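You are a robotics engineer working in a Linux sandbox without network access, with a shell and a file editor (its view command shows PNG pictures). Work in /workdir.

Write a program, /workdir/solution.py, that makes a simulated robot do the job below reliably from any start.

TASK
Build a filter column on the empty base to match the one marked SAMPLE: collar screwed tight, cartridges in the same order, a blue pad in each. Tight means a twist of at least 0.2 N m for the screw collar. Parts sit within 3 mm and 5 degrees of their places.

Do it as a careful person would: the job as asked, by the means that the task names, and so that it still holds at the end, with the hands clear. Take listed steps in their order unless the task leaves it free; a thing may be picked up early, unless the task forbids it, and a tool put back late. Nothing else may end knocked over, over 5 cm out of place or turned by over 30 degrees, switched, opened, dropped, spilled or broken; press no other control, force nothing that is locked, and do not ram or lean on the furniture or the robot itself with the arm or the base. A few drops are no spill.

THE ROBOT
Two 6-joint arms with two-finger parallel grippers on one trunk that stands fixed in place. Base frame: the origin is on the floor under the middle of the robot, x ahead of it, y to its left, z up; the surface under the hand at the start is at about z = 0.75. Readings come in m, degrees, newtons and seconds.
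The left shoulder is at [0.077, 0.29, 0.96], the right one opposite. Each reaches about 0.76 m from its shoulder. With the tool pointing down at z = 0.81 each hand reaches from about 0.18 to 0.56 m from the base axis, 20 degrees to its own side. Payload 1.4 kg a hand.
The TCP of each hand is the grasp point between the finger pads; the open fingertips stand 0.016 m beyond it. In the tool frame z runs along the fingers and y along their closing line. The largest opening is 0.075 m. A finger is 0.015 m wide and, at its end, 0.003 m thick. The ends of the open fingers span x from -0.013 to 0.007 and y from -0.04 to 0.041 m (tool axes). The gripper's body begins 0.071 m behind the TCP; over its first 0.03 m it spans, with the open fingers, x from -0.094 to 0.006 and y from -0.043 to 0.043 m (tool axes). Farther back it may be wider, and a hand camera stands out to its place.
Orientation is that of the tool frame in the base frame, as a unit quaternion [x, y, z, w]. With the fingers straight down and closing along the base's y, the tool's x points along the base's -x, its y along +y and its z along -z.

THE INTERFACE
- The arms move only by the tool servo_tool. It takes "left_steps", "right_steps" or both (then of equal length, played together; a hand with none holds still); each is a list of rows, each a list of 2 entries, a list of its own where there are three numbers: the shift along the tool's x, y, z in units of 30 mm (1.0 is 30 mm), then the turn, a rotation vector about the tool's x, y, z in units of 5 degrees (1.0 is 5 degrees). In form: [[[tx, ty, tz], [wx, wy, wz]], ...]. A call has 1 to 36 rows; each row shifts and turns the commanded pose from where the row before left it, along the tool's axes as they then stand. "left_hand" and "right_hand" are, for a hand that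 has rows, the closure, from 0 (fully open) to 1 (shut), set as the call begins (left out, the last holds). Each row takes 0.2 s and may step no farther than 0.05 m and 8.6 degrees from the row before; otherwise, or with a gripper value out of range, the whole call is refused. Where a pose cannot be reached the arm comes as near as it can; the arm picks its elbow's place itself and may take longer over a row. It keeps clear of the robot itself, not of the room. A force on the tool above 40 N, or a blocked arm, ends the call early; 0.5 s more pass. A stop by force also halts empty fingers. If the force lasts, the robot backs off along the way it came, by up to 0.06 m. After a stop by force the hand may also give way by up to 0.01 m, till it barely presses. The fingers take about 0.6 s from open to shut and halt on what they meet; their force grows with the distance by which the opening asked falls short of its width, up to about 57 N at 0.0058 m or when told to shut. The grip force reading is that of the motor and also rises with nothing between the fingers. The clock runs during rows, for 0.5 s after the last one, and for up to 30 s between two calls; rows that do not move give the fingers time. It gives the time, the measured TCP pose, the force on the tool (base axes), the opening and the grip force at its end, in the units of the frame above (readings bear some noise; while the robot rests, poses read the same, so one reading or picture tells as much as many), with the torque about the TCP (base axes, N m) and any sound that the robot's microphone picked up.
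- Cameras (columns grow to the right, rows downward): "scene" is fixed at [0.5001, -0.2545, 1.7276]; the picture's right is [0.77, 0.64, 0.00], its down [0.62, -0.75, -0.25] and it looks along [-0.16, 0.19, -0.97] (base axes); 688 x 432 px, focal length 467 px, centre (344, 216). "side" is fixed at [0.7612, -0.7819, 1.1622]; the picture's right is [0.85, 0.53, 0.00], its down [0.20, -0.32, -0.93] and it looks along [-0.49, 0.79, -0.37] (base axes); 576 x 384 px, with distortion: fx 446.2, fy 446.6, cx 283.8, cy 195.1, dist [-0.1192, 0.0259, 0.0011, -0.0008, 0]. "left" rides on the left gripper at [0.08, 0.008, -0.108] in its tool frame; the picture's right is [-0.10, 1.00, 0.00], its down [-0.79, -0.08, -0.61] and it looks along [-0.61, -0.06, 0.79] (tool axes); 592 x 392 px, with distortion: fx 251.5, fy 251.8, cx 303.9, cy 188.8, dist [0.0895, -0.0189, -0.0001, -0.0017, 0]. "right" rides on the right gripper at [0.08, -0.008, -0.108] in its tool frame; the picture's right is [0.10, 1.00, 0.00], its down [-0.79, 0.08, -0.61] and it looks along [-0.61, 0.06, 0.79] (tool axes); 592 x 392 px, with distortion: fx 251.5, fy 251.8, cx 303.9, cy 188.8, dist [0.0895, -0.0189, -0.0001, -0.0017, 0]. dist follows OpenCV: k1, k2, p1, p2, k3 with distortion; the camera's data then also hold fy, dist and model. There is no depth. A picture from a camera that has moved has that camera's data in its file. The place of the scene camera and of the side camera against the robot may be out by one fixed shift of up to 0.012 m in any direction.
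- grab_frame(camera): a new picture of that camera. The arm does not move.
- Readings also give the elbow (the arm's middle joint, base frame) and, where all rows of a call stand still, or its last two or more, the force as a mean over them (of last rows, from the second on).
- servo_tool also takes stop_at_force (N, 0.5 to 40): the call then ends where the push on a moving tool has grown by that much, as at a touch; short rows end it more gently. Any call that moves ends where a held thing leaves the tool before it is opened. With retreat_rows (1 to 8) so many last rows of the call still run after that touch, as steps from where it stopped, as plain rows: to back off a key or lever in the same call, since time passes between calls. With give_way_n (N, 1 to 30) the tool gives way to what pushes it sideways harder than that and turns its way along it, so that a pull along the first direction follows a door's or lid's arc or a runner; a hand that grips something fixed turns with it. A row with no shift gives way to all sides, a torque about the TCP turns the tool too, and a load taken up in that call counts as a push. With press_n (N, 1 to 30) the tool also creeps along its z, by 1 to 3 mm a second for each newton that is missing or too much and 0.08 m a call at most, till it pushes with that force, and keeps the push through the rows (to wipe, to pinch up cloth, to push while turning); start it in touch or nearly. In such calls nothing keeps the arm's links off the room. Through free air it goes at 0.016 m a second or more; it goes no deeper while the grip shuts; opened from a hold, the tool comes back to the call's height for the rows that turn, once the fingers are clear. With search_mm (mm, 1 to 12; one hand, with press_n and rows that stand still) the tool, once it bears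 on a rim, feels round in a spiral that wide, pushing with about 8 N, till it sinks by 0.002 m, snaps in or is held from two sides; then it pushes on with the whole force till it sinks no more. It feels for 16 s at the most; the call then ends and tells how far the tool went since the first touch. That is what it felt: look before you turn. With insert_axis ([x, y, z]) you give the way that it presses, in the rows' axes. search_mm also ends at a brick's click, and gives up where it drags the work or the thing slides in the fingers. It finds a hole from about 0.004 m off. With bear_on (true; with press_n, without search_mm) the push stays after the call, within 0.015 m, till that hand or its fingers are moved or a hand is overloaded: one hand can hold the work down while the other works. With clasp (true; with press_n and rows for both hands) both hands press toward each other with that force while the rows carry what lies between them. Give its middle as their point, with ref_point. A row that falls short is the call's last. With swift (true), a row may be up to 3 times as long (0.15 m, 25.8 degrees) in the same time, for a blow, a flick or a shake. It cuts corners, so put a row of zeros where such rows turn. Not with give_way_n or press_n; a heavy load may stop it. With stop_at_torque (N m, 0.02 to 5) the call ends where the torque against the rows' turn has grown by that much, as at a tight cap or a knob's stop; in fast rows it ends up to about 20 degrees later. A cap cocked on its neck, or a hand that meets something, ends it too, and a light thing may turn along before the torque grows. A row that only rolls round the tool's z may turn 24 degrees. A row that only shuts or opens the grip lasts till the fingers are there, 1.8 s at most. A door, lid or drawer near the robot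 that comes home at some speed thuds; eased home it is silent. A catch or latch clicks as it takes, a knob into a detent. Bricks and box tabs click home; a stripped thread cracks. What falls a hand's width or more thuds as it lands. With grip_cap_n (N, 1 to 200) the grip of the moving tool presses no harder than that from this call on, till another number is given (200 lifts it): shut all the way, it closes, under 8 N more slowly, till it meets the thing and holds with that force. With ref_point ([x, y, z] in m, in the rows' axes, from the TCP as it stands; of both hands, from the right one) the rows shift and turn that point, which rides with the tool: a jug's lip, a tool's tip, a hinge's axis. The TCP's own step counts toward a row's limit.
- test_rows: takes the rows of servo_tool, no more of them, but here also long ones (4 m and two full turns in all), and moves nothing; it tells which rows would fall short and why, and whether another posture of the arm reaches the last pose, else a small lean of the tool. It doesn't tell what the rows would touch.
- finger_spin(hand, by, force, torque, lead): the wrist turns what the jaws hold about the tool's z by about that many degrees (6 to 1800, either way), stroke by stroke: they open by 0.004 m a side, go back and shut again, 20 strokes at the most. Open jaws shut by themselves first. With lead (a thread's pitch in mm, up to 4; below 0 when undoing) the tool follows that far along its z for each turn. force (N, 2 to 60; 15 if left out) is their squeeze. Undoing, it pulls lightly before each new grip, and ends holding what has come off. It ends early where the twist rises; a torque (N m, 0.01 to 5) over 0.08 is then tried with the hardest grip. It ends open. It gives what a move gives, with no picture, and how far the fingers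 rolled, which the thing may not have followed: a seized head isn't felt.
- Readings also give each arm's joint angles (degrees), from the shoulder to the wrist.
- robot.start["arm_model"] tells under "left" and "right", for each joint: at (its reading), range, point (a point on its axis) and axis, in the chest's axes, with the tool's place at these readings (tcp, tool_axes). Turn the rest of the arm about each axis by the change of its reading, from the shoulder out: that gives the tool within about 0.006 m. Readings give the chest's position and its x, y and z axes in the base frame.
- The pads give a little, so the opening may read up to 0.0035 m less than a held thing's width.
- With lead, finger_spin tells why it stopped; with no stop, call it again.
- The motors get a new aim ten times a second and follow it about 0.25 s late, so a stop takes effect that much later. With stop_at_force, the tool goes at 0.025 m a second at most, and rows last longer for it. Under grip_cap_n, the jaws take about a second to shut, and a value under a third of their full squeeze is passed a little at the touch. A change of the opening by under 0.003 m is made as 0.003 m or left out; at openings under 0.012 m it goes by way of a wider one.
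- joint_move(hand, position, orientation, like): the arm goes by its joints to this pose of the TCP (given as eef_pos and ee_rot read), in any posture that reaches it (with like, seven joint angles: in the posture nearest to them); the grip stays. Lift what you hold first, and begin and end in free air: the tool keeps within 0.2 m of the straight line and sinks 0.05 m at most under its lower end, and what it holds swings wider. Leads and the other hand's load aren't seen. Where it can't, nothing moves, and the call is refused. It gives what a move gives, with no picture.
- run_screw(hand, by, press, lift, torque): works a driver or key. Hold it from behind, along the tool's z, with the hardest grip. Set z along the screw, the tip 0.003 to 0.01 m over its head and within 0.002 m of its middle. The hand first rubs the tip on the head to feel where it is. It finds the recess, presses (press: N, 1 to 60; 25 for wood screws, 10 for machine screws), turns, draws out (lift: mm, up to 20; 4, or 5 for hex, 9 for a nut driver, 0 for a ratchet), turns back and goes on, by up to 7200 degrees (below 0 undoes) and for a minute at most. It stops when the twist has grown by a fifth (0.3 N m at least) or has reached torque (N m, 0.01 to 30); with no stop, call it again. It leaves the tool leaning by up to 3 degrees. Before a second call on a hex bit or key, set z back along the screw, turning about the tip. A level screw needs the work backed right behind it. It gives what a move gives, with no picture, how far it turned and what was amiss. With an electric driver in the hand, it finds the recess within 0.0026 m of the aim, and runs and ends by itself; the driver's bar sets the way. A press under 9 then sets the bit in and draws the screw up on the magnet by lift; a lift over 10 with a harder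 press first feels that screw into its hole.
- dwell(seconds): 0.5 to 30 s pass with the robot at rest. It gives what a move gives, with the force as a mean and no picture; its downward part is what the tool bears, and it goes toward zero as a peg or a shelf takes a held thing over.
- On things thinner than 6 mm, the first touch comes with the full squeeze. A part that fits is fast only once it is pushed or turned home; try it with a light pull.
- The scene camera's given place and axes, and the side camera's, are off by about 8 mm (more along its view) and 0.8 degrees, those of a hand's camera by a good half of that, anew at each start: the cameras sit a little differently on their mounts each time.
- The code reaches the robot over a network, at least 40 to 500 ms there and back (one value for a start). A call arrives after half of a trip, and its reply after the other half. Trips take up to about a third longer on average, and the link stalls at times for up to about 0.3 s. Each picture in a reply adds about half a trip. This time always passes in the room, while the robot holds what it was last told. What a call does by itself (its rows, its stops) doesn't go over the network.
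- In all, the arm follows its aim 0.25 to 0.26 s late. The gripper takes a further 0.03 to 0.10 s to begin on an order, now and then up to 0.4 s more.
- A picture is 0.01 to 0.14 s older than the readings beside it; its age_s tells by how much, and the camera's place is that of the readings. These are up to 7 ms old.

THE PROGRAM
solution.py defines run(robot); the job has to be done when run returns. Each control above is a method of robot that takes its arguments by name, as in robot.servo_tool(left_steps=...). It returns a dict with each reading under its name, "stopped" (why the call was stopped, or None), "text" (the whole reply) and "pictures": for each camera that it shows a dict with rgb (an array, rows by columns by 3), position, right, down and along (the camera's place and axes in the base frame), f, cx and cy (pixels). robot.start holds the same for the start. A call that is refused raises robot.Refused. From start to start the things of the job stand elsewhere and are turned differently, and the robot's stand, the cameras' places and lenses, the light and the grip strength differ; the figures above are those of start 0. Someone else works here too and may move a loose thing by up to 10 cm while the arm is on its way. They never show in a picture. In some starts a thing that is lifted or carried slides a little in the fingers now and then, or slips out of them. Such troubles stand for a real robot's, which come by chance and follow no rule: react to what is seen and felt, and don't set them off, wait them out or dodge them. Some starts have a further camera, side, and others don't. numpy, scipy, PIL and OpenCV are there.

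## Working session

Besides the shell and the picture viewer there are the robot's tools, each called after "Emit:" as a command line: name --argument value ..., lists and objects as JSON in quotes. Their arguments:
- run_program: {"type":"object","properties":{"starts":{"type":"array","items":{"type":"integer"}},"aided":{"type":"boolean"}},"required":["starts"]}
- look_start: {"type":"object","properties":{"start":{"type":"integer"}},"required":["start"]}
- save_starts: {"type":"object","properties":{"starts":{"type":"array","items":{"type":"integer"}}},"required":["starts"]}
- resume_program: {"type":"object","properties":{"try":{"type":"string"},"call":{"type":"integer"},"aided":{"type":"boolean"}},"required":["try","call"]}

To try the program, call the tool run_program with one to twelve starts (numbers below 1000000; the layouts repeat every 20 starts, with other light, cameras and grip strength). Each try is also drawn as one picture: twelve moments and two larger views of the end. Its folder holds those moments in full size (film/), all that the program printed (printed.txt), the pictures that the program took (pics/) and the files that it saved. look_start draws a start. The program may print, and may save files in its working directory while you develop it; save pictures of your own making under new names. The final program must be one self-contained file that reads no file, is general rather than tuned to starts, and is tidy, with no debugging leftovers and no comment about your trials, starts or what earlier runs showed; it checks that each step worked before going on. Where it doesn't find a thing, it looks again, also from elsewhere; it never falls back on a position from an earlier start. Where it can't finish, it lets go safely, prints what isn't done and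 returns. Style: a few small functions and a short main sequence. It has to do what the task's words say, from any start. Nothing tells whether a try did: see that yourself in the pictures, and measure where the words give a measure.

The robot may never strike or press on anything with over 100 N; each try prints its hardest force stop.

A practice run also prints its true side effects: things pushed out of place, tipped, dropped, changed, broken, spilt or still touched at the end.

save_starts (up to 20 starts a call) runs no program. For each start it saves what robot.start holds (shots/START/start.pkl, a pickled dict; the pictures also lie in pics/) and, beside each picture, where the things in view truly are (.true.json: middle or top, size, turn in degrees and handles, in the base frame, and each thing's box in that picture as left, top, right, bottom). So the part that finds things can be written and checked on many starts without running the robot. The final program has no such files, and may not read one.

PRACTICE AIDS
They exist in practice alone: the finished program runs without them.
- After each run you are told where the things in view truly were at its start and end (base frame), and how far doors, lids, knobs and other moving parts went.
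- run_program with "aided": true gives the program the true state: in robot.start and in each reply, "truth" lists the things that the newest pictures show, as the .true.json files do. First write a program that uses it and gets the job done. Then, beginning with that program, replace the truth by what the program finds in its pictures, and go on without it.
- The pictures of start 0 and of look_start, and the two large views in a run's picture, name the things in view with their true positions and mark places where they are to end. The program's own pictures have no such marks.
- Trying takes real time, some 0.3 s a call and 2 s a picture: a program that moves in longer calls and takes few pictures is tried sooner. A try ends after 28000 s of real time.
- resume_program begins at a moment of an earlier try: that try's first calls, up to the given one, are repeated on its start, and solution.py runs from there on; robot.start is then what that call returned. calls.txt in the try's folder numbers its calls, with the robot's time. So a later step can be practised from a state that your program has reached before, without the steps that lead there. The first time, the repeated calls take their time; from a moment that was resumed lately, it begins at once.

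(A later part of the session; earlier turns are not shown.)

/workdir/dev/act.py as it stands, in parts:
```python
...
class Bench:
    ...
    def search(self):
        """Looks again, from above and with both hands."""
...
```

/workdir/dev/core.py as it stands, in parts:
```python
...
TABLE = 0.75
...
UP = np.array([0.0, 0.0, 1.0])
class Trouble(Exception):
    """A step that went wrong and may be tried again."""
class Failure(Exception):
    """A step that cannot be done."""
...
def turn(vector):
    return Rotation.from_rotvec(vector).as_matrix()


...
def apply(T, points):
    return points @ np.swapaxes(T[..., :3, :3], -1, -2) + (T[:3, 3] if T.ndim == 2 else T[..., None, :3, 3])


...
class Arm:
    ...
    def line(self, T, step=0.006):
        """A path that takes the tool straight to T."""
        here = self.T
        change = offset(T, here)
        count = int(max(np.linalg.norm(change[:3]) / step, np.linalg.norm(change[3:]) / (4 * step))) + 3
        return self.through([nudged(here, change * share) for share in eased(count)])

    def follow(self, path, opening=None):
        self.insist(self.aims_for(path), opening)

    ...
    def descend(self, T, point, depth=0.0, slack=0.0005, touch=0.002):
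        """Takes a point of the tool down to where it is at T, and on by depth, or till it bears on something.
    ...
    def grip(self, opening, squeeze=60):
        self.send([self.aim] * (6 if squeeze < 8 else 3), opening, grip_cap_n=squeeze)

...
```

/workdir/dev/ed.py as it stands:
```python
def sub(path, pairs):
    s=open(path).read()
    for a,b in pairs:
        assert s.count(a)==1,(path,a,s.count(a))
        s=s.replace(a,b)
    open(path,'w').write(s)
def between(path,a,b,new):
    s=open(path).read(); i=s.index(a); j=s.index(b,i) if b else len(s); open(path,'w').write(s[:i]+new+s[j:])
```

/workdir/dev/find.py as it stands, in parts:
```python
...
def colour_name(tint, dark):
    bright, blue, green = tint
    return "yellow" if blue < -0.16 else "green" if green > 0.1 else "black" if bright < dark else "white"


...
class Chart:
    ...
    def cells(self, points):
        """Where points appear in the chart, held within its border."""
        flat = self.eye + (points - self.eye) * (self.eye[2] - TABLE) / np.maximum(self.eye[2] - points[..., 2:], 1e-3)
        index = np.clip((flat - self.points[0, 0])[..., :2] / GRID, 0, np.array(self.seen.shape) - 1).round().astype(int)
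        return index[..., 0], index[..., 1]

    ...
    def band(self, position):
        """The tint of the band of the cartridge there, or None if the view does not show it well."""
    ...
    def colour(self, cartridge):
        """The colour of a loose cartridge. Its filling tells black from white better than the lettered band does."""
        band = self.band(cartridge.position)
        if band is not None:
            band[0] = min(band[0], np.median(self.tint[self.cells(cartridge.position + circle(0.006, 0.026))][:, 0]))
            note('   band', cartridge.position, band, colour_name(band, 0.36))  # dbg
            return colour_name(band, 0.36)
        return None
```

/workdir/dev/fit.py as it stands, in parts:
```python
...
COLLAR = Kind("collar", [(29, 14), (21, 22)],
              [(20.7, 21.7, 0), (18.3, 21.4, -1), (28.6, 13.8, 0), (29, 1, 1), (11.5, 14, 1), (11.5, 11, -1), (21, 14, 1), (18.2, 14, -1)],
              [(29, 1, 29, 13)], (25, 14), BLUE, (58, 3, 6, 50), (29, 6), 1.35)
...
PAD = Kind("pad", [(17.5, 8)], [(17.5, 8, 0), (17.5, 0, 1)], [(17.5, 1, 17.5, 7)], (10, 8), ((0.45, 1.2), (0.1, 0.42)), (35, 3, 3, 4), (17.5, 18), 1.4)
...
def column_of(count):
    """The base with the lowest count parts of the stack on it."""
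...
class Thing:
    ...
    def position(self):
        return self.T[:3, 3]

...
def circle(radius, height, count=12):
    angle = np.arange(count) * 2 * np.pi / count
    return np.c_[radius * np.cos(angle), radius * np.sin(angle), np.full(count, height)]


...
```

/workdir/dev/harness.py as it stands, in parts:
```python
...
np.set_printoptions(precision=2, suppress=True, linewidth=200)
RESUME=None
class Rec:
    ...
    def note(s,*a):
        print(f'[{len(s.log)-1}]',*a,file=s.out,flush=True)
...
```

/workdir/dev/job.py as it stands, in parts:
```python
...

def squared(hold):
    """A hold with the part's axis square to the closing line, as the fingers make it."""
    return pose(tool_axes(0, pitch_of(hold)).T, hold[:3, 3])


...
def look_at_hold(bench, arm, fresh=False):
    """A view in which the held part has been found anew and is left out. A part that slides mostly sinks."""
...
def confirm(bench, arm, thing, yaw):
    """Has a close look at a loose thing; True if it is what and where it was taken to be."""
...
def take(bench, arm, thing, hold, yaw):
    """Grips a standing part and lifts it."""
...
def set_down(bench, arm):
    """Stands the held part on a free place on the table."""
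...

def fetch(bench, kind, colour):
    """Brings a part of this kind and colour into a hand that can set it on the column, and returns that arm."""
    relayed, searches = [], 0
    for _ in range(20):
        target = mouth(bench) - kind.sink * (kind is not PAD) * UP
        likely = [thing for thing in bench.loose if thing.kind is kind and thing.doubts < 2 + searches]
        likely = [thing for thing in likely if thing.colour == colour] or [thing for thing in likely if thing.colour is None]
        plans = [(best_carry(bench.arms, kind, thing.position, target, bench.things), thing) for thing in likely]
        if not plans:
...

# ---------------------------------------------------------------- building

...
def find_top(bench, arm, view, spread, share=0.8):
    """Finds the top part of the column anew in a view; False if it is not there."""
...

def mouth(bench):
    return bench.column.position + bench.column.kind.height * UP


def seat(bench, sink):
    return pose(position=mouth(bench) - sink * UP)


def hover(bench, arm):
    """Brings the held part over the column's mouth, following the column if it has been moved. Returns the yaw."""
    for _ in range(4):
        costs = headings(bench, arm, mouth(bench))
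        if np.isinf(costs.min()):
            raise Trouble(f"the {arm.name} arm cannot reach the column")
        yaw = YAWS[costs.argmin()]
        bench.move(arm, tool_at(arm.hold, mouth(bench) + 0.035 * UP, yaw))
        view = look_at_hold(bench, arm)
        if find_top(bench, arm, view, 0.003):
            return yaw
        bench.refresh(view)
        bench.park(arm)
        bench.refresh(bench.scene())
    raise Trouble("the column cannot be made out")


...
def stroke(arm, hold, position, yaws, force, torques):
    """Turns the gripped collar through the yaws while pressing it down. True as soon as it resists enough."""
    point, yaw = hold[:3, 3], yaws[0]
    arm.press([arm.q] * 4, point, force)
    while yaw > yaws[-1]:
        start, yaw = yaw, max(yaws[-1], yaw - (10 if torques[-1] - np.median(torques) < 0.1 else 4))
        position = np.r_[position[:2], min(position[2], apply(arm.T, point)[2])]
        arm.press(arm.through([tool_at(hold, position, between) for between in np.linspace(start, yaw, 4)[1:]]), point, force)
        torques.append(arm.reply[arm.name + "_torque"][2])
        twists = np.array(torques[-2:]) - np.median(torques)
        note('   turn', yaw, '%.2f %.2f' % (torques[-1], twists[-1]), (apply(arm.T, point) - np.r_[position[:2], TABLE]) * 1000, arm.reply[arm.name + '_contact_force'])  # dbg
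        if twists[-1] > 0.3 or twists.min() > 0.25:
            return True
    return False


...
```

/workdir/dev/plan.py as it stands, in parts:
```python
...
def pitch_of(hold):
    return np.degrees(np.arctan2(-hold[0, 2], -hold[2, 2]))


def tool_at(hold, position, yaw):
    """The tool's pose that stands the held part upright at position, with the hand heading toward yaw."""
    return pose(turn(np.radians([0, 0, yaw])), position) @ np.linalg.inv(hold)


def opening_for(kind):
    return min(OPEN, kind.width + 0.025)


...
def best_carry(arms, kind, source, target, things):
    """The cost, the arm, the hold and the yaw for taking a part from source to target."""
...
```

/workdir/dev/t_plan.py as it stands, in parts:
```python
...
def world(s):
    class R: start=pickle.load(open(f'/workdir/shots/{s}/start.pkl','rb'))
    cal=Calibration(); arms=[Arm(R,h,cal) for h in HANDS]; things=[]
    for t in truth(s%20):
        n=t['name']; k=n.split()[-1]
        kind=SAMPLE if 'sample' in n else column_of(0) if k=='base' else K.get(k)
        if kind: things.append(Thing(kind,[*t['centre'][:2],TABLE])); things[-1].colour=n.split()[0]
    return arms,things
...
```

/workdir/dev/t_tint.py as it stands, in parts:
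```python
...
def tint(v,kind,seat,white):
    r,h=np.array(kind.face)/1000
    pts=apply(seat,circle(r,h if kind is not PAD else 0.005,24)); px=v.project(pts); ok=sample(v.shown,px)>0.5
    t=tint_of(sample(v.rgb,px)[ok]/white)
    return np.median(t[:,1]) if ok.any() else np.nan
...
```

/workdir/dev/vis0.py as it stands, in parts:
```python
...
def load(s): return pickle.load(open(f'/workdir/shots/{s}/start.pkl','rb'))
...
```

```bash
cd /workdir/dev; python3 - <<'E'
from ed import *
sub('find.py',[('"yellow" if blue < -0.16 else "green" if green > 0.1 else','"yellow" if blue < -0.09 else "green" if green > 0.055 else'),
('''            band[0] = min(band[0], np.median(self.tint[self.cells(cartridge.position + circle(0.006, 0.026))][:, 0]))
            note('   band', cartridge.position, band, colour_name(band, 0.36))  # dbg
            return colour_name(band, 0.36)
''','''            band[0] = (band[0] + np.median(self.tint[self.cells(cartridge.position + circle(0.006, 0.026))][:, 0])) / 2
            note('   band', cartridge.position, band, colour_name(band, 0.44))  # dbg
            return colour_name(band, 0.44)
''')])
between('job.py','def fetch(','# ---------------------------------------------------------------- building','''def effort(bench, thing, column):
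    """How awkward it is to bring a loose part onto a column, if need be by way of another place; 100 if impossible."""
    things, target = bench.things + [column], column.position + column.kind.height * UP
    cost = best_carry(bench.arms, thing.kind, thing.position, target, things)[0]
    return cost if cost < 15 else min(15 + best_carry(bench.arms, thing.kind, thing.position, thing.position, things)[0], 100)


def choose(bench, things):
    """Of like parts, the least doubtful one, and of these the one that the grown column would hinder most."""
    grown = Thing(column_of(5), bench.column.position)
    return things[0] if len(things) == 1 else min(
        things, key=lambda thing: 200 * thing.doubts + 1.1 * effort(bench, thing, bench.column) - effort(bench, thing, grown))


def fetch(bench, kind, colour):
    """Brings a part of this kind and colour into a hand that can set it on the column, and returns that arm."""
    relayed, searches = [], 0
    for _ in range(20):
        likely = [thing for thing in bench.loose if thing.kind is kind and thing.doubts < 2 + searches]
        likely = [thing for thing in likely if thing.colour == colour] or [thing for thing in likely if thing.colour is None]
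        if not likely:
            searches += 1
            if searches > 2:
                break
            bench.search()
            continue
        thing = choose(bench, [thing for thing in likely if thing in relayed and not thing.doubts] or likely)
        target = seat(bench, 0 if kind is PAD else kind.sink)[:3, 3]
        cost, arm, hold, yaw = best_carry(bench.arms, kind, thing.position, target, bench.things)
        handy = best_carry(bench.arms, kind, np.array([0.42, target[1], TABLE]), target, [bench.sample])[0]
        relay = cost > handy + (50 if thing in relayed else 5)
        if relay:
            cost, arm, hold, yaw = best_carry(bench.arms, kind, thing.position, thing.position, bench.things)
        note('fetch', kind.name, colour, thing.position, arm.name, 'cost %.1f' % cost, 'yaw', yaw, 'pitch', pitch_of(hold).round(), relay, arm.reply['t'])  # dbg
        if np.isinf(cost):
            thing.doubts += 1
        elif not confirm(bench, arm, thing, yaw) or thing.colour != colour:
            thing.doubts += thing.colour is None and colour is not None
        else:
            take(bench, arm, thing, hold, yaw)
            if not relay:
                return arm
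            set_down(bench, arm)
            relayed.append(thing)
    raise Failure(f"no {colour + ' ' if colour else ''}{kind.name} was found within reach")


''')
s=open('job.py').read()
a=s.index('def mouth(bench)'); b=s.index('def hover(')
blk=s[a:b]; s=s[:a]+s[b:]
s=s.replace('def squared(hold)',blk+'def squared(hold)')
open('job.py','w').write(s)
E
cat > t_plan2.py <<'E'
from t_plan import *
import job
from job import *
class B: pass
for s in map(int,sys.argv[1:]):
    arms,things=world(s); col=[t for t in things if t.colour=='column'][0]; out=''; b=B(); b.arms=arms; b.things=things; b.column=col
    things.remove([t for t in things if t.kind is COLLAR][0])
    for i,c in enumerate(('quartz','carbon','porcelain','granite')):
        things.remove([t for t in things if t.colour==c][0]); col.kind=column_of(2+i)
        t=choose(b,[t for t in things if t.kind is PAD]); cost,a,h,y=best_carry(arms,PAD,t.position,mouth(b),things)
        out+=f' ({t.position[0]:.2f},{t.position[1]:.2f}) {a.name[0]}{pitch_of(h):.0f}/{cost:.0f}/{effort(b,t,col):.0f}'; things.remove(t)
    print(s,out,flush=True)
E
(python3 t_plan2.py 0 1 2 3 4 5 6 7 8 9 > /tmp/p1 &  python3 t_plan2.py 10 11 12 13 14 15 16 17 18 19 > /tmp/p2; wait); cat /tmp/p1 /tmp/p2; ./mk.sh core.py fit.py find.py plan.py act.py harness.py job.py; python3 names.py ../solution.py
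```

```text
0  (0.39,0.12) r25/1/1 (0.40,0.01) r30/1/1 (0.42,-0.08) r35/1/1 (0.36,0.25) r45/2/2
1  (0.60,0.13) l35/2/2 (0.36,0.19) r35/1/1 (0.31,0.11) r40/1/1 (0.37,0.27) r45/2/2
2  (0.46,0.25) l50/5/5 (0.34,0.11) r25/1/1 (0.37,-0.09) r30/1/1 (0.35,0.18) r35/1/1
3  (0.36,0.08) r25/1/1 (0.35,-0.05) r30/1/1 (0.36,0.23) r40/2/2 (0.42,0.21) r40/2/2
4  (0.39,0.37) l40/2/2 (0.43,0.31) l45/3/3 (0.36,0.14) r35/1/1 (0.45,0.20) r40/3/3
5  (0.37,0.13) r20/0/0 (0.43,0.27) l30/2/2 (0.45,0.13) r30/1/1 (0.57,0.10) l40/5/5
6  (0.64,0.11) l40/5/5 (0.38,0.32) l45/3/3 (0.38,0.08) r35/1/1 (0.46,0.16) r40/1/1
7  (0.38,0.12) r20/0/0 (0.40,0.00) r25/1/1 (0.38,0.20) r35/1/1 (0.65,0.04) r50/9/9
8  (0.52,-0.06) r30/1/1 (0.43,0.03) r30/1/1 (0.43,0.16) r35/1/1 (0.36,0.05) r40/1/1
9  (0.45,0.00) r15/0/0 (0.34,0.10) r20/0/0 (0.33,0.21) r30/1/1 (0.34,0.27) r45/2/2
10  (0.36,-0.01) r25/1/1 (0.45,0.10) r30/1/1 (0.37,0.36) l35/2/2 (0.65,0.07) l45/3/3
11  (0.42,0.08) r25/1/1 (0.39,0.15) r30/1/1 (0.62,-0.00) r45/2/2 (0.51,0.25) r15/inf/18
12  (0.36,0.34) l50/7/7 (0.49,0.05) r40/1/1 (0.37,0.28) r45/3/3 (0.57,0.13) r50/7/7
13  (0.64,-0.14) r35/4/4 (0.39,0.13) r25/1/1 (0.38,-0.11) r30/1/1 (0.46,0.21) r45/2/2
14  (0.41,0.30) l40/2/2 (0.39,0.09) l40/2/2 (0.47,0.14) l45/3/3 (0.42,0.22) l45/4/4
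15  (0.59,-0.03) r40/1/1 (0.40,0.08) r45/2/2 (0.44,0.20) r45/3/3 (0.67,-0.03) r50/4/4
16  (0.63,-0.08) r45/3/3 (0.39,0.07) r15/0/0 (0.47,0.04) r20/0/0 (0.65,-0.24) r35/1/1
17  (0.41,-0.05) r35/1/1 (0.42,0.10) r35/1/1 (0.49,0.15) r40/1/1 (0.47,0.24) r50/4/4
18  (0.51,0.25) l45/3/3 (0.43,0.13) r30/1/1 (0.65,-0.14) r35/1/1 (0.60,0.05) r45/2/2
19  (0.34,0.09) r20/0/0 (0.44,0.07) r20/1/1 (0.38,0.19) r40/1/1 (0.58,0.06) r45/4/4
undefined set() unused ['run']
```

Emit:
run_program --starts '[73,57,58,139,65,87]'

```text
start 73: the program ran to its end; ended at 992 s after 590 calls; force stops 0; side effects: none; picture: runs/027_start73/film.png
truly, at the start (base frame, m): column base middle [0.54, -0.172, 0.778], turned -91.0 degrees; quartz cartridge middle [0.555, -0.376, 0.772], turned 121.0 degrees; strainer pad middle [0.382, -0.112, 0.754], turned 3.0 degrees; carbon cartridge middle [0.419, -0.385, 0.772], turned -166.0 degrees; strainer pad middle [0.456, 0.21, 0.754], turned -17.0 degrees; porcelain cartridge middle [0.428, -0.302, 0.772], turned -94.0 degrees; strainer pad middle [0.391, 0.134, 0.754], turned -116.0 degrees; granite cartridge middle [0.506, -0.455, 0.772], turned -126.0 degrees; strainer pad middle [0.637, -0.145, 0.754], turned -85.0 degrees; filling hopper middle [0.533, -0.3, 0.769], turned 178.0 degrees; dust cover middle [0.423, -0.193, 0.762], turned -102.0 degrees; screw collar middle [0.475, -0.049, 0.761], turned -146.0 degrees; sample column middle [0.511, 0.088, 0.88], turned -93.0 degrees; porcelain sand sachet middle [0.675, -0.44, 0.758]
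truly, at the end (base frame, m): column base middle [0.541, -0.173, 0.778], turned -93.0 degrees; quartz cartridge middle [0.541, -0.173, 0.832], turned -179.0 degrees; strainer pad middle [0.541, -0.174, 0.912], turned -7.0 degrees; carbon cartridge middle [0.541, -0.173, 0.868], turned -146.0 degrees; strainer pad middle [0.541, -0.174, 0.948], turned -38.0 degrees; porcelain cartridge middle [0.541, -0.173, 0.904], turned -74.0 degrees; strainer pad middle [0.542, -0.172, 0.876], turned -147.0 degrees; granite cartridge middle [0.541, -0.173, 0.94], turned -87.0 degrees; strainer pad middle [0.54, -0.173, 0.84], turned -58.0 degrees; filling hopper middle [0.541, -0.174, 0.973], turned -163.0 degrees; dust cover middle [0.542, -0.174, 0.997], turned -102.0 degrees; screw collar middle [0.541, -0.173, 0.807], turned 11.0 degrees
truly, parts that move: lamp button slides from 0 (shut) to 3 (open) mm: -0 at the start, -0 to -0 on the way, -0 at the end; lamp head turns from 0 (shut) to 45 (open) degrees: -0 at the start, -0 to -0 on the way, -0 at the end
The column is built.

start 57: the program ran to its end; ended at 1355 s after 695 calls; force stops 0; side effects: none; picture: runs/027_start57/film.png
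truly, at the start (base frame, m): column base middle [0.577, -0.07, 0.778], turned -87.0 degrees; quartz cartridge middle [0.485, -0.326, 0.772], turned -132.0 degrees; strainer pad middle [0.487, 0.155, 0.754], turned -123.0 degrees; carbon cartridge middle [0.481, -0.097, 0.772], turned -77.0 degrees; strainer pad middle [0.42, 0.096, 0.754], turned -90.0 degrees; porcelain cartridge middle [0.518, -0.253, 0.772], turned 3.0 degrees; strainer pad middle [0.413, -0.052, 0.754], turned -53.0 degrees; granite cartridge middle [0.487, -0.17, 0.772], turned 28.0 degrees; strainer pad middle [0.47, 0.24, 0.754], turned -104.0 degrees; filling hopper middle [0.624, 0.07, 0.769], turned -175.0 degrees; dust cover middle [0.593, -0.174, 0.762], turned -84.0 degrees; screw collar middle [0.529, 0.041, 0.761], turned 39.0 degrees; sample column middle [0.595, 0.205, 0.88], turned -90.0 degrees
truly, at the end (base frame, m): column base middle [0.576, -0.069, 0.778], turned -85.0 degrees; quartz cartridge middle [0.575, -0.069, 0.832], turned -131.0 degrees; strainer pad middle [0.576, -0.07, 0.948], turned -144.0 degrees; carbon cartridge middle [0.576, -0.069, 0.868], turned -117.0 degrees; strainer pad middle [0.575, -0.069, 0.912], turned -127.0 degrees; porcelain cartridge middle [0.576, -0.069, 0.904], turned 4.0 degrees; strainer pad middle [0.577, -0.068, 0.876], turned -61.0 degrees; granite cartridge middle [0.576, -0.069, 0.94], turned 29.0 degrees; strainer pad middle [0.575, -0.069, 0.84], turned -125.0 degrees; filling hopper middle [0.576, -0.069, 0.973], turned 174.0 degrees; dust cover middle [0.577, -0.069, 0.997], turned -75.0 degrees; screw collar middle [0.576, -0.069, 0.807], turned -140.0 degrees
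truly, parts that move: lamp button slides from 0 (shut) to 3 (open) mm: -0 at the start, -0 to -0 on the way, -0 at the end; lamp head turns from 0 (shut) to 45 (open) degrees: -0 at the start, -0 to -0 on the way, -0 at the end
Mishap: the right arm was stopped: stopped in row 10 (right hand): the held thing left the tool; the commanded pose is now the measured one.
Mishap: the pad is not where it was.
The column is built.

start 58: the program ran to its end; ended at 1062 s after 586 calls; force stops 0; side effects: none; picture: runs/027_start58/film.png
truly, at the start (base frame, m): column base middle [0.514, -0.101, 0.778], turned -98.0 degrees; quartz cartridge middle [0.431, -0.405, 0.772], turned -29.0 degrees; strainer pad middle [0.605, 0.052, 0.754], turned 163.0 degrees; carbon cartridge middle [0.41, 0.039, 0.772], turned -111.0 degrees; strainer pad middle [0.43, 0.13, 0.754], turned -145.0 degrees; porcelain cartridge middle [0.495, -0.28, 0.772], turned -9.0 degrees; strainer pad middle [0.645, -0.137, 0.754], turned -92.0 degrees; granite cartridge middle [0.515, -0.417, 0.772], turned -10.0 degrees; strainer pad middle [0.506, 0.251, 0.754], turned -149.0 degrees; filling hopper middle [0.594, -0.242, 0.769], turned 18.0 degrees; dust cover middle [0.375, -0.138, 0.762], turned -141.0 degrees; screw collar middle [0.381, -0.237, 0.761], turned 171.0 degrees; sample column middle [0.537, 0.153, 0.88], turned -91.0 degrees; porcelain sand sachet middle [0.675, -0.39, 0.758]
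truly, at the end (base frame, m): column base middle [0.514, -0.102, 0.778], turned -101.0 degrees; quartz cartridge middle [0.514, -0.102, 0.832], turned 11.0 degrees; strainer pad middle [0.511, -0.102, 0.948], turned 156.0 degrees; carbon cartridge middle [0.514, -0.102, 0.868], turned -130.0 degrees; strainer pad middle [0.513, -0.101, 0.876], turned -152.0 degrees; porcelain cartridge middle [0.513, -0.102, 0.904], turned 11.0 degrees; strainer pad middle [0.513, -0.101, 0.912], turned -103.0 degrees; granite cartridge middle [0.513, -0.102, 0.94], turned 20.0 degrees; strainer pad middle [0.513, -0.101, 0.84], turned -160.0 degrees; filling hopper middle [0.513, -0.101, 0.973], turned 30.0 degrees; dust cover middle [0.514, -0.101, 0.997], turned -151.0 degrees; screw collar middle [0.514, -0.102, 0.807], turned 7.0 degrees
truly, parts that move: lamp button slides from 0 (shut) to 3 (open) mm: -0 at the start, -0 to -0 on the way, -0 at the end; lamp head turns from 0 (shut) to 45 (open) degrees: -0 at the start, -0 to -0 on the way, -0 at the end
The column is built.

start 139: the program ran to its end; ended at 929 s after 599 calls; force stops 0; side effects: none; picture: runs/027_start139/film.png
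truly, at the start (base frame, m): column base middle [0.513, -0.119, 0.778], turned -92.0 degrees; quartz cartridge middle [0.417, -0.385, 0.772], turned 173.0 degrees; strainer pad middle [0.343, 0.09, 0.754], turned -93.0 degrees; carbon cartridge middle [0.503, -0.409, 0.772], turned 20.0 degrees; strainer pad middle [0.438, 0.073, 0.754], turned 75.0 degrees; porcelain cartridge middle [0.467, -0.274, 0.772], turned 149.0 degrees; strainer pad middle [0.579, 0.063, 0.754], turned 132.0 degrees; granite cartridge middle [0.355, -0.216, 0.772], turned 171.0 degrees; strainer pad middle [0.38, 0.192, 0.754], turned 17.0 degrees; filling hopper middle [0.447, -0.012, 0.769], turned 157.0 degrees; dust cover middle [0.349, -0.121, 0.762], turned -4.0 degrees; screw collar middle [0.342, -0.018, 0.761], turned -117.0 degrees; sample column middle [0.489, 0.174, 0.88], turned -84.0 degrees; porcelain sand sachet middle [0.625, -0.39, 0.758]; small bag middle [0.7, -0.267, 0.753], turned -94.0 degrees
truly, at the end (base frame, m): column base middle [0.513, -0.119, 0.778], turned -92.0 degrees; quartz cartridge middle [0.513, -0.119, 0.832], turned -157.0 degrees; strainer pad middle [0.513, -0.119, 0.84], turned -124.0 degrees; carbon cartridge middle [0.513, -0.119, 0.868], turned 51.0 degrees; strainer pad middle [0.513, -0.12, 0.876], turned 36.0 degrees; porcelain cartridge middle [0.514, -0.119, 0.904], turned 168.0 degrees; strainer pad middle [0.513, -0.119, 0.948], turned 152.0 degrees; granite cartridge middle [0.514, -0.118, 0.94], turned 172.0 degrees; strainer pad middle [0.513, -0.119, 0.912], turned -33.0 degrees; filling hopper middle [0.514, -0.118, 0.973], turned 139.0 degrees; dust cover middle [0.514, -0.118, 0.997], turned -14.0 degrees; screw collar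 middle [0.513, -0.119, 0.807], turned 24.0 degrees; sample column middle [0.489, 0.174, 0.88], turned -84.0 degrees; porcelain sand sachet middle [0.625, -0.39, 0.758]
truly, parts that move: lamp button slides from 0 (shut) to 3 (open) mm: -0 at the start, -0 to -0 on the way, -0 at the end; lamp head turns from 0 (shut) to 45 (open) degrees: -0 at the start, -0 to -0 on the way, -0 at the end
The column is built.

start 65: the program ran to its end; ended at 993 s after 587 calls; force stops 0; side effects: none; picture: runs/027_start65/film.png
truly, at the start (base frame, m): column base middle [0.484, -0.029, 0.778], turned 66.0 degrees; quartz cartridge middle [0.417, -0.22, 0.772], turned -121.0 degrees; strainer pad middle [0.449, 0.127, 0.754], turned 142.0 degrees; carbon cartridge middle [0.396, -0.15, 0.772], turned 175.0 degrees; strainer pad middle [0.366, 0.13, 0.754], turned 121.0 degrees; porcelain cartridge middle [0.479, -0.326, 0.772], turned 33.0 degrees; strainer pad middle [0.57, 0.104, 0.754], turned -117.0 degrees; granite cartridge middle [0.507, -0.182, 0.772], turned -142.0 degrees; strainer pad middle [0.435, 0.266, 0.754], turned -38.0 degrees; filling hopper middle [0.36, -0.029, 0.769], turned 89.0 degrees; dust cover middle [0.587, -0.224, 0.762], turned 107.0 degrees; screw collar middle [0.366, 0.047, 0.761], turned -86.0 degrees; sample column middle [0.545, 0.205, 0.88], turned -90.0 degrees
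truly, at the end (base frame, m): column base middle [0.483, -0.031, 0.778], turned 63.0 degrees; quartz cartridge middle [0.483, -0.031, 0.832], turned -51.0 degrees; strainer pad middle [0.484, -0.031, 0.912], turned 122.0 degrees; carbon cartridge middle [0.483, -0.031, 0.868], turned -175.0 degrees; strainer pad middle [0.483, -0.032, 0.84], turned 101.0 degrees; porcelain cartridge middle [0.483, -0.031, 0.904], turned 63.0 degrees; strainer pad middle [0.483, -0.03, 0.948], turned -176.0 degrees; granite cartridge middle [0.484, -0.03, 0.94], turned -122.0 degrees; strainer pad middle [0.484, -0.03, 0.876], turned -68.0 degrees; filling hopper middle [0.484, -0.03, 0.973], turned 80.0 degrees; dust cover middle [0.485, -0.03, 0.997], turned 126.0 degrees; screw collar middle [0.483, -0.031, 0.807], turned 66.0 degrees; sample column middle [0.545, 0.205, 0.88], turned -90.0 degrees
truly, parts that move: lamp button slides from 0 (shut) to 3 (open) mm: -0 at the start, -0 to -0 on the way, -0 at the end; lamp head turns from 0 (shut) to 45 (open) degrees: -0 at the start, -0 to -0 on the way, -0 at the end
The column is built.

start 87: the program ran to its end; ended at 1372 s after 658 calls; force stops 0; side effects: none; picture: runs/027_start87/film.png
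truly, at the start (base frame, m): column base middle [0.527, -0.135, 0.778], turned -167.0 degrees; quartz cartridge middle [0.423, -0.24, 0.772], turned -174.0 degrees; strainer pad middle [0.4, 0.001, 0.754], turned 75.0 degrees; carbon cartridge middle [0.365, -0.331, 0.772], turned 15.0 degrees; strainer pad middle [0.645, 0.042, 0.754], turned -161.0 degrees; porcelain cartridge middle [0.507, -0.243, 0.772], turned -173.0 degrees; strainer pad middle [0.38, 0.201, 0.754], turned -139.0 degrees; granite cartridge middle [0.406, -0.442, 0.772], turned -75.0 degrees; strainer pad middle [0.384, 0.118, 0.754], turned -98.0 degrees; filling hopper middle [0.537, 0.001, 0.769], turned -4.0 degrees; dust cover middle [0.458, -0.337, 0.762], turned 22.0 degrees; screw collar middle [0.396, -0.137, 0.761], turned -45.0 degrees; sample column middle [0.545, 0.105, 0.88], turned -90.0 degrees
truly, at the end (base frame, m): column base middle [0.527, -0.138, 0.778], turned -172.0 degrees; quartz cartridge middle [0.527, -0.138, 0.832], turned -163.0 degrees; strainer pad middle [0.528, -0.137, 0.876], turned 54.0 degrees; carbon cartridge middle [0.527, -0.138, 0.868], turned 45.0 degrees; strainer pad middle [0.527, -0.139, 0.948], turned 139.0 degrees; porcelain cartridge middle [0.528, -0.138, 0.904], turned -142.0 degrees; strainer pad middle [0.528, -0.139, 0.912], turned -177.0 degrees; granite cartridge middle [0.527, -0.139, 0.94], turned -35.0 degrees; strainer pad middle [0.526, -0.138, 0.84], turned -125.0 degrees; filling hopper middle [0.528, -0.139, 0.973], turned -36.0 degrees; dust cover middle [0.528, -0.139, 0.997], turned 52.0 degrees; screw collar middle [0.527, -0.138, 0.807], turned 93.0 degrees
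truly, parts that move: lamp button slides from 0 (shut) to 3 (open) mm: -0 at the start, -0 to -0 on the way, -0 at the end; lamp head turns from 0 (shut) to 45 (open) degrees: -0 at the start, -0 to -0 on the way, -0 at the end
Mishap: the collar is not where it was.
The column is built.
```

```bash
cd /workdir/dev; cp job.py /tmp/job_ok.py; grep -E ' turn | stroke|sits collar' ../runs/027_start87/notes.txt | tail -13 | cut -c1-100; grep -vE '   d |band' ../runs/027_start57/notes.txt | grep -B5 -A3 -m1 TROUBLE | cut -c1-125; sed -e 's/if twists\[-1\] > 0.3 or twists.min() > 0.25:/if twists[-1] > 0.75 or (np.array(torques) > 0.33).sum() > 11:/' -e 's/^        steps += \[("the hopper.*/        steps = steps[:2]/' job.py > /tmp/job_x.py; diff job.py /tmp/job_x.py | wc -l
```

```text
[222]    turn 10 0.12 0.00 [-2.37  0.74 39.2 ] [-8.0, -1.6, 16.2]
[223]    turn 0 0.14 0.02 [-2.48  1.1  38.92] [-8.8, -1.5, 17.5]
[224]    turn -10 0.13 0.01 [-2.41  1.86 38.94] [-7.3, -1.2, 17.0]
[225]    turn -20 0.13 0.01 [-2.44  2.51 39.05] [-7.4, -1.6, 16.7]
[226]    turn -30 0.14 0.02 [-1.99  3.02 38.83] [-7.8, -2.0, 17.2]
[231]   stroke 1.90 [ 0.02 -0.28 46.93]
[239]    turn 60 0.12 0.00 [-0.56  0.18 41.51] [5.3, 0.8, 15.1]
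[240]    turn 50 0.08 -0.04 [-1.02  0.84 41.02] [5.5, 1.1, 15.0]
[241]    turn 40 0.30 0.18 [-1.47  0.57 41.03] [6.8, 1.3, 14.9]
[242]    turn 36 0.35 0.23 [-1.5  -0.19 40.77] [2.7, -0.1, 14.8]
[243]    turn 32 0.39 0.27 [-1.55 -0.22 40.87] [6.1, 0.8, 14.9]
[244]    turn 28 0.42 0.30 [-2.5   1.29 39.29] [3.3, -0.2, 20.8]
[248]  sits collar 1.91 0.37 True [-0.31  0.86  0.76] [-1.32 -0.96]
[421] fetch pad None [0.43 0.1  0.75] right cost 1.7 yaw 50 pitch 45.0 False 771.7
[424]  confirm pad None True [1.92] [0.19 0.34 0.  ]
[426]    refind True -0.2
[426]  over 1.86 [1.36 1.48 0.  ] [-2.07 -3.14 -4.15]
[431]  at [ 0.04 -0.3   0.34] [-0.06 -0.02 -0.04]
[433] TROUBLE the right arm was stopped: stopped in row 10 (right hand): the held thing left the tool; the commanded pose is 
[467] fetch pad None [0.43 0.1  0.75] right cost 1.7 yaw 50 pitch 45.0 False 864.4
[471]  confirm pad None True [1.9] [0.31 1.13 0.  ]
[473]    refind True -0.3
8
```

```bash
cd /workdir/dev; RES="'027_start87',244" ./mk.sh core.py fit.py find.py plan.py act.py harness.py /tmp/job_x.py
```

```text
(no output)
```

Emit:
resume_program --try "027_start87" --call 244

```text
start 87: the program ran to its end; ended at 608 s after 15 calls; force stops 0; side effects: none; picture: runs/028_start87/film.png
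truly, at the start (base frame, m): column base middle [0.527, -0.135, 0.778], turned -167.0 degrees; quartz cartridge middle [0.423, -0.24, 0.772], turned -174.0 degrees; strainer pad middle [0.4, 0.001, 0.754], turned 75.0 degrees; carbon cartridge middle [0.365, -0.331, 0.772], turned 15.0 degrees; strainer pad middle [0.645, 0.042, 0.754], turned -161.0 degrees; porcelain cartridge middle [0.507, -0.243, 0.772], turned -173.0 degrees; strainer pad middle [0.38, 0.201, 0.754], turned -139.0 degrees; granite cartridge middle [0.406, -0.442, 0.772], turned -75.0 degrees; strainer pad middle [0.384, 0.118, 0.754], turned -98.0 degrees; filling hopper middle [0.537, 0.001, 0.769], turned -4.0 degrees; dust cover middle [0.458, -0.337, 0.762], turned 22.0 degrees; screw collar middle [0.396, -0.137, 0.761], turned -45.0 degrees; sample column middle [0.545, 0.105, 0.88], turned -90.0 degrees
truly, at the end (base frame, m): column base middle [0.527, -0.137, 0.778], turned -175.0 degrees; quartz cartridge middle [0.423, -0.24, 0.772], turned -174.0 degrees; strainer pad middle [0.4, 0.001, 0.754], turned 75.0 degrees; carbon cartridge middle [0.365, -0.331, 0.772], turned 15.0 degrees; strainer pad middle [0.645, 0.042, 0.754], turned -161.0 degrees; porcelain cartridge middle [0.507, -0.243, 0.772], turned -173.0 degrees; strainer pad middle [0.38, 0.201, 0.754], turned -139.0 degrees; granite cartridge middle [0.406, -0.442, 0.772], turned -75.0 degrees; strainer pad middle [0.384, 0.118, 0.754], turned -98.0 degrees; filling hopper middle [0.537, 0.001, 0.769], turned -4.0 degrees; dust cover middle [0.458, -0.337, 0.762], turned 22.0 degrees; screw collar middle [0.527, -0.137, 0.807], turned 85.0 degrees
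truly, parts that move: lamp button slides from 0 (shut) to 3 (open) mm: -0 at the start, -0 to -0 on the way, -0 at the end
Mishap: the collar is not where it was.
The column is built.
```

```bash
cd /workdir/runs; grep -E ' turn | stroke|sits collar|TROUBLE|Error' 028_start87/notes.txt | tail -18 | cut -c1-100; python3 - <<'E'
import pickle
L=pickle.load(open('/workdir/runs/028_start87/log.pkl','rb'))
for i,(n,k,r) in enumerate(L):
    if i>235 and 'text' in r:
        x=[l for l in r['text'].split('\n') if any(w in l for w in ('sound','heard','crack','click'))]
        if x: print(i,x)
E
```

```text
[220]    turn 30 0.12 0.00 [-1.73  0.64 40.69] [6.4, 0.0, 14.6]
[221]    turn 20 0.09 -0.02 [-2.27  1.06 38.89] [-1.0, -0.7, 18.8]
[222]    turn 10 0.12 0.00 [-2.37  0.74 39.2 ] [-8.0, -1.6, 16.2]
[223]    turn 0 0.14 0.02 [-2.48  1.1  38.92] [-8.8, -1.5, 17.5]
[224]    turn -10 0.13 0.01 [-2.41  1.86 38.94] [-7.3, -1.2, 17.0]
[225]    turn -20 0.13 0.01 [-2.44  2.51 39.05] [-7.4, -1.6, 16.7]
[226]    turn -30 0.14 0.02 [-1.99  3.02 38.83] [-7.8, -2.0, 17.2]
[231]   stroke 1.90 [ 0.02 -0.28 46.93]
[239]    turn 60 0.12 0.00 [-0.56  0.18 41.51] [5.3, 0.8, 15.1]
[240]    turn 50 0.08 -0.04 [-1.02  0.84 41.02] [5.5, 1.1, 15.0]
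[241]    turn 40 0.30 0.18 [-1.47  0.57 41.03] [6.8, 1.3, 14.9]
[242]    turn 36 0.35 0.23 [-1.5  -0.19 40.77] [2.7, -0.1, 14.8]
[243]    turn 32 0.39 0.27 [-1.55 -0.22 40.87] [6.1, 0.8, 14.9]
[244]    turn 28 0.42 0.30 [-2.5   1.29 39.29] [3.3, -0.2, 20.8]
[245]    turn 24 0.43 0.31 [-1.79  1.18 40.3 ] [2.4, 0.2, 15.0]
[246]    turn 20 0.43 0.31 [-2.37  1.2  39.08] [-7.6, -2.3, 15.9]
[247]    turn 16 0.92 0.80 [-2.26  2.19 40.22] [2.7, -1.1, 15.9]
[251]  sits collar 2.08 0.40 True [-0.4   1.42  0.11] [-1.38 -0.25]
```

```bash
cd /workdir/dev; python3 - <<'E'
from ed import *
sub('job.py',[('< 0.1 else 4))','< 0.1 else 3))'),('np.array(torques[-2:])','np.array(torques[-3:])'),('if twists[-1] > 0.3 or twists.min() > 0.25:','if twists[-1] > 0.4 or twists.min() > 0.24:')])
sub('harness.py',[('>1750','>CAP'),('RESUME=None','RESUME=None; CAP=2100')])
E
cat > inject.py <<'E'

CAP=3000
_insert,_take,COUNT=insert,take,{}
DROPS={('collar',1),('cartridge',3),('hopper',1),('cover',1)}
BAD={('cartridge',1):(4,0),('pad',1):(4,0),('pad',2):(0,4),('pad',3):(-4,0),('hopper',1):(0,4),('cover',1):(-4,2)}
def take(bench,arm,thing,hold,yaw):
    _take(bench,arm,thing,hold,yaw)
    n=COUNT['t',thing.kind.name]=COUNT.get(('t',thing.kind.name),0)+1
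    if (thing.kind.name,n) in DROPS:
        arm.grip(opening_for(thing.kind)); raise Trouble('INJECTED drop '+thing.kind.name)
def insert(bench,arm):
    kind=arm.held.kind; n=COUNT['i',kind.name]=COUNT.get(('i',kind.name),0)+1
    if (kind.name,n) not in BAD: return _insert(bench,arm)
    yaw=hover(bench,arm); note('INJECTED bad',kind.name)
    arm.follow(arm.line(tool_at(arm.hold,mouth(bench)+0.014*UP,yaw),0.005)); find_top(bench,arm,look_at_hold(bench,arm),0.001,0.6)
    goal=tool_at(arm.hold,mouth(bench)+turn(np.radians([0,0,yaw]))@np.r_[BAD[kind.name,n],0]/1000,yaw)
    arm.descend(goal,arm.hold[:3,3],-0.004 if kind is PAD else -0.0005)
    note('  released at',(apply(arm.T,arm.hold[:3,3])-mouth(bench))*1000)
E
./mk.sh core.py fit.py find.py plan.py act.py harness.py job.py inject.py
```

```text
(no output)
```

Emit:
run_program --starts '[139,65,72]'

```text
start 139: the program ran to its end; ended at 1851 s after 941 calls; force stops 0; side effects: none; picture: runs/029_start139/film.png
truly, at the start (base frame, m): column base middle [0.513, -0.119, 0.778], turned -92.0 degrees; quartz cartridge middle [0.417, -0.385, 0.772], turned 173.0 degrees; strainer pad middle [0.343, 0.09, 0.754], turned -93.0 degrees; carbon cartridge middle [0.503, -0.409, 0.772], turned 20.0 degrees; strainer pad middle [0.438, 0.073, 0.754], turned 75.0 degrees; porcelain cartridge middle [0.467, -0.274, 0.772], turned 149.0 degrees; strainer pad middle [0.579, 0.063, 0.754], turned 132.0 degrees; granite cartridge middle [0.355, -0.216, 0.772], turned 171.0 degrees; strainer pad middle [0.38, 0.192, 0.754], turned 17.0 degrees; filling hopper middle [0.447, -0.012, 0.769], turned 157.0 degrees; dust cover middle [0.349, -0.121, 0.762], turned -4.0 degrees; screw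 collar middle [0.342, -0.018, 0.761], turned -117.0 degrees; sample column middle [0.489, 0.174, 0.88], turned -84.0 degrees; porcelain sand sachet middle [0.625, -0.39, 0.758]; small bag middle [0.7, -0.267, 0.753], turned -94.0 degrees
truly, at the end (base frame, m): column base middle [0.513, -0.119, 0.778], turned -92.0 degrees; quartz cartridge middle [0.513, -0.119, 0.832], turned -156.0 degrees; strainer pad middle [0.514, -0.12, 0.84], turned -18.0 degrees; carbon cartridge middle [0.503, -0.409, 0.772], turned 20.0 degrees; strainer pad middle [0.514, -0.119, 0.849], turned 47.0 degrees; porcelain cartridge middle [0.467, -0.274, 0.772], turned 149.0 degrees; strainer pad middle [0.511, -0.12, 0.857], turned 53.0 degrees; granite cartridge middle [0.355, -0.216, 0.772], turned 171.0 degrees; strainer pad middle [0.38, 0.192, 0.754], turned 17.0 degrees; filling hopper middle [0.447, -0.012, 0.769], turned 157.0 degrees; dust cover middle [0.349, -0.121, 0.762], turned -4.0 degrees; screw collar middle [0.513, -0.119, 0.807], turned 47.0 degrees; sample column middle [0.489, 0.174, 0.88], turned -84.0 degrees; porcelain sand sachet middle [0.625, -0.39, 0.758]
truly, parts that move: lamp button slides from 0 (shut) to 3 (open) mm: -0 at the start, -0 to -0 on the way, -0 at the end
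Mishap: INJECTED drop collar.
Mishap: the pad does not sit in its place.
Mishap: the pad is not where it was.
Mishap: the pad does not sit in its place.
Mishap: the column cannot be made out.
Mishap: the pad does not go in.
Mishap: the pad does not sit in its place.
Stopped, because there were too many mishaps. Not done: its pad, the black cartridge, its pad, the yellow cartridge, its pad, the white cartridge, its pad, the hopper, the cover.

start 65: the program ran to its end; ended at 2328 s after 1179 calls; force stops 0; side effects: none; picture: runs/029_start65/film.png
truly, at the start (base frame, m): column base middle [0.484, -0.029, 0.778], turned 66.0 degrees; quartz cartridge middle [0.417, -0.22, 0.772], turned -121.0 degrees; strainer pad middle [0.449, 0.127, 0.754], turned 142.0 degrees; carbon cartridge middle [0.396, -0.15, 0.772], turned 175.0 degrees; strainer pad middle [0.366, 0.13, 0.754], turned 121.0 degrees; porcelain cartridge middle [0.479, -0.326, 0.772], turned 33.0 degrees; strainer pad middle [0.57, 0.104, 0.754], turned -117.0 degrees; granite cartridge middle [0.507, -0.182, 0.772], turned -142.0 degrees; strainer pad middle [0.435, 0.266, 0.754], turned -38.0 degrees; filling hopper middle [0.36, -0.029, 0.769], turned 89.0 degrees; dust cover middle [0.587, -0.224, 0.762], turned 107.0 degrees; screw collar middle [0.366, 0.047, 0.761], turned -86.0 degrees; sample column middle [0.545, 0.205, 0.88], turned -90.0 degrees
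truly, at the end (base frame, m): column base middle [0.484, -0.03, 0.778], turned 65.0 degrees; quartz cartridge middle [0.483, -0.03, 0.832], turned -51.0 degrees; strainer pad middle [0.483, -0.03, 0.912], turned 125.0 degrees; carbon cartridge middle [0.483, -0.03, 0.868], turned -176.0 degrees; strainer pad middle [0.484, -0.03, 0.84], turned 106.0 degrees; porcelain cartridge middle [0.483, -0.029, 0.904], turned 63.0 degrees; strainer pad middle [0.482, -0.028, 0.948], turned -179.0 degrees; granite cartridge middle [0.482, -0.029, 0.94], turned -121.0 degrees; strainer pad middle [0.483, -0.029, 0.876], turned -69.0 degrees; filling hopper middle [0.483, -0.03, 0.977], turned 79.0 degrees; dust cover middle [0.587, -0.224, 0.762], turned 107.0 degrees; screw collar middle [0.484, -0.03, 0.807], turned 66.0 degrees; sample column middle [0.545, 0.205, 0.88], turned -90.0 degrees
truly, parts that move: lamp button slides from 0 (shut) to 3 (open) mm: -0 at the start, -0 to -0 on the way, -0 at the end; lamp head turns from 0 (shut) to 45 (open) degrees: -0 at the start, -0 to -0 on the way, -0 at the end
Mishap: INJECTED drop collar.
Mishap: the pad does not sit in its place.
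Mishap: the cartridge does not go in.
Mishap: INJECTED drop cartridge.
Mishap: INJECTED drop hopper.
Mishap: the hopper does not sit in its place.
Stopped, because no hopper was found within reach. Not done: the hopper, the cover.

start 72: the program ran to its end; ended at 1946 s after 945 calls; force stops 0; side effects: none; picture: runs/029_start72/film.png
truly, at the start (base frame, m): column base middle [0.589, -0.092, 0.778], turned -69.0 degrees; quartz cartridge middle [0.377, -0.324, 0.772], turned -178.0 degrees; strainer pad middle [0.495, 0.054, 0.754], turned 20.0 degrees; carbon cartridge middle [0.38, -0.221, 0.772], turned 102.0 degrees; strainer pad middle [0.362, 0.341, 0.754], turned -33.0 degrees; porcelain cartridge middle [0.524, -0.227, 0.772], turned 128.0 degrees; strainer pad middle [0.568, 0.129, 0.754], turned 63.0 degrees; granite cartridge middle [0.449, -0.16, 0.772], turned -116.0 degrees; strainer pad middle [0.374, 0.279, 0.754], turned -17.0 degrees; filling hopper middle [0.484, 0.138, 0.769], turned -104.0 degrees; dust cover middle [0.455, -0.061, 0.762], turned 5.0 degrees; screw collar middle [0.381, 0.052, 0.761], turned 69.0 degrees; sample column middle [0.488, 0.272, 0.88], turned -70.0 degrees
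truly, at the end (base frame, m): column base middle [0.588, -0.092, 0.778], turned -70.0 degrees; quartz cartridge middle [0.588, -0.092, 0.832], turned -164.0 degrees; strainer pad middle [0.588, -0.091, 0.876], turned 5.0 degrees; carbon cartridge middle [0.588, -0.092, 0.868], turned 113.0 degrees; strainer pad middle [0.589, -0.092, 0.84], turned -70.0 degrees; porcelain cartridge middle [0.589, -0.092, 0.904], turned 157.0 degrees; strainer pad middle [0.589, -0.094, 0.948], turned 23.0 degrees; granite cartridge middle [0.589, -0.093, 0.94], turned -115.0 degrees; strainer pad middle [0.589, -0.093, 0.912], turned -61.0 degrees; filling hopper middle [0.589, -0.095, 0.977], turned -137.0 degrees; dust cover middle [0.455, -0.061, 0.762], turned 5.0 degrees; screw collar middle [0.588, -0.092, 0.807], turned -141.0 degrees; sample column middle [0.488, 0.272, 0.88], turned -70.0 degrees
truly, parts that move: lamp button slides from 0 (shut) to 3 (open) mm: -0 at the start, -0 to -0 on the way, -0 at the end; lamp head turns from 0 (shut) to 45 (open) degrees: -0 at the start, -0 to -0 on the way, -0 at the end
Mishap: INJECTED drop collar.
Mishap: the left arm was stopped: stopped in row 8 (left hand): the held thing left the tool; the commanded pose is now the measured one.
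Mishap: INJECTED drop cartridge.
Mishap: INJECTED drop hopper.
Mishap: the hopper does not sit in its place.
Mishap: the hopper is not where it was.
Mishap: the hopper is not where it was.
Mishap: the hopper is not where it was.
Mishap: the hopper is not where it was.
Stopped, because there were too many mishaps. Not done: the hopper, the cover.
```

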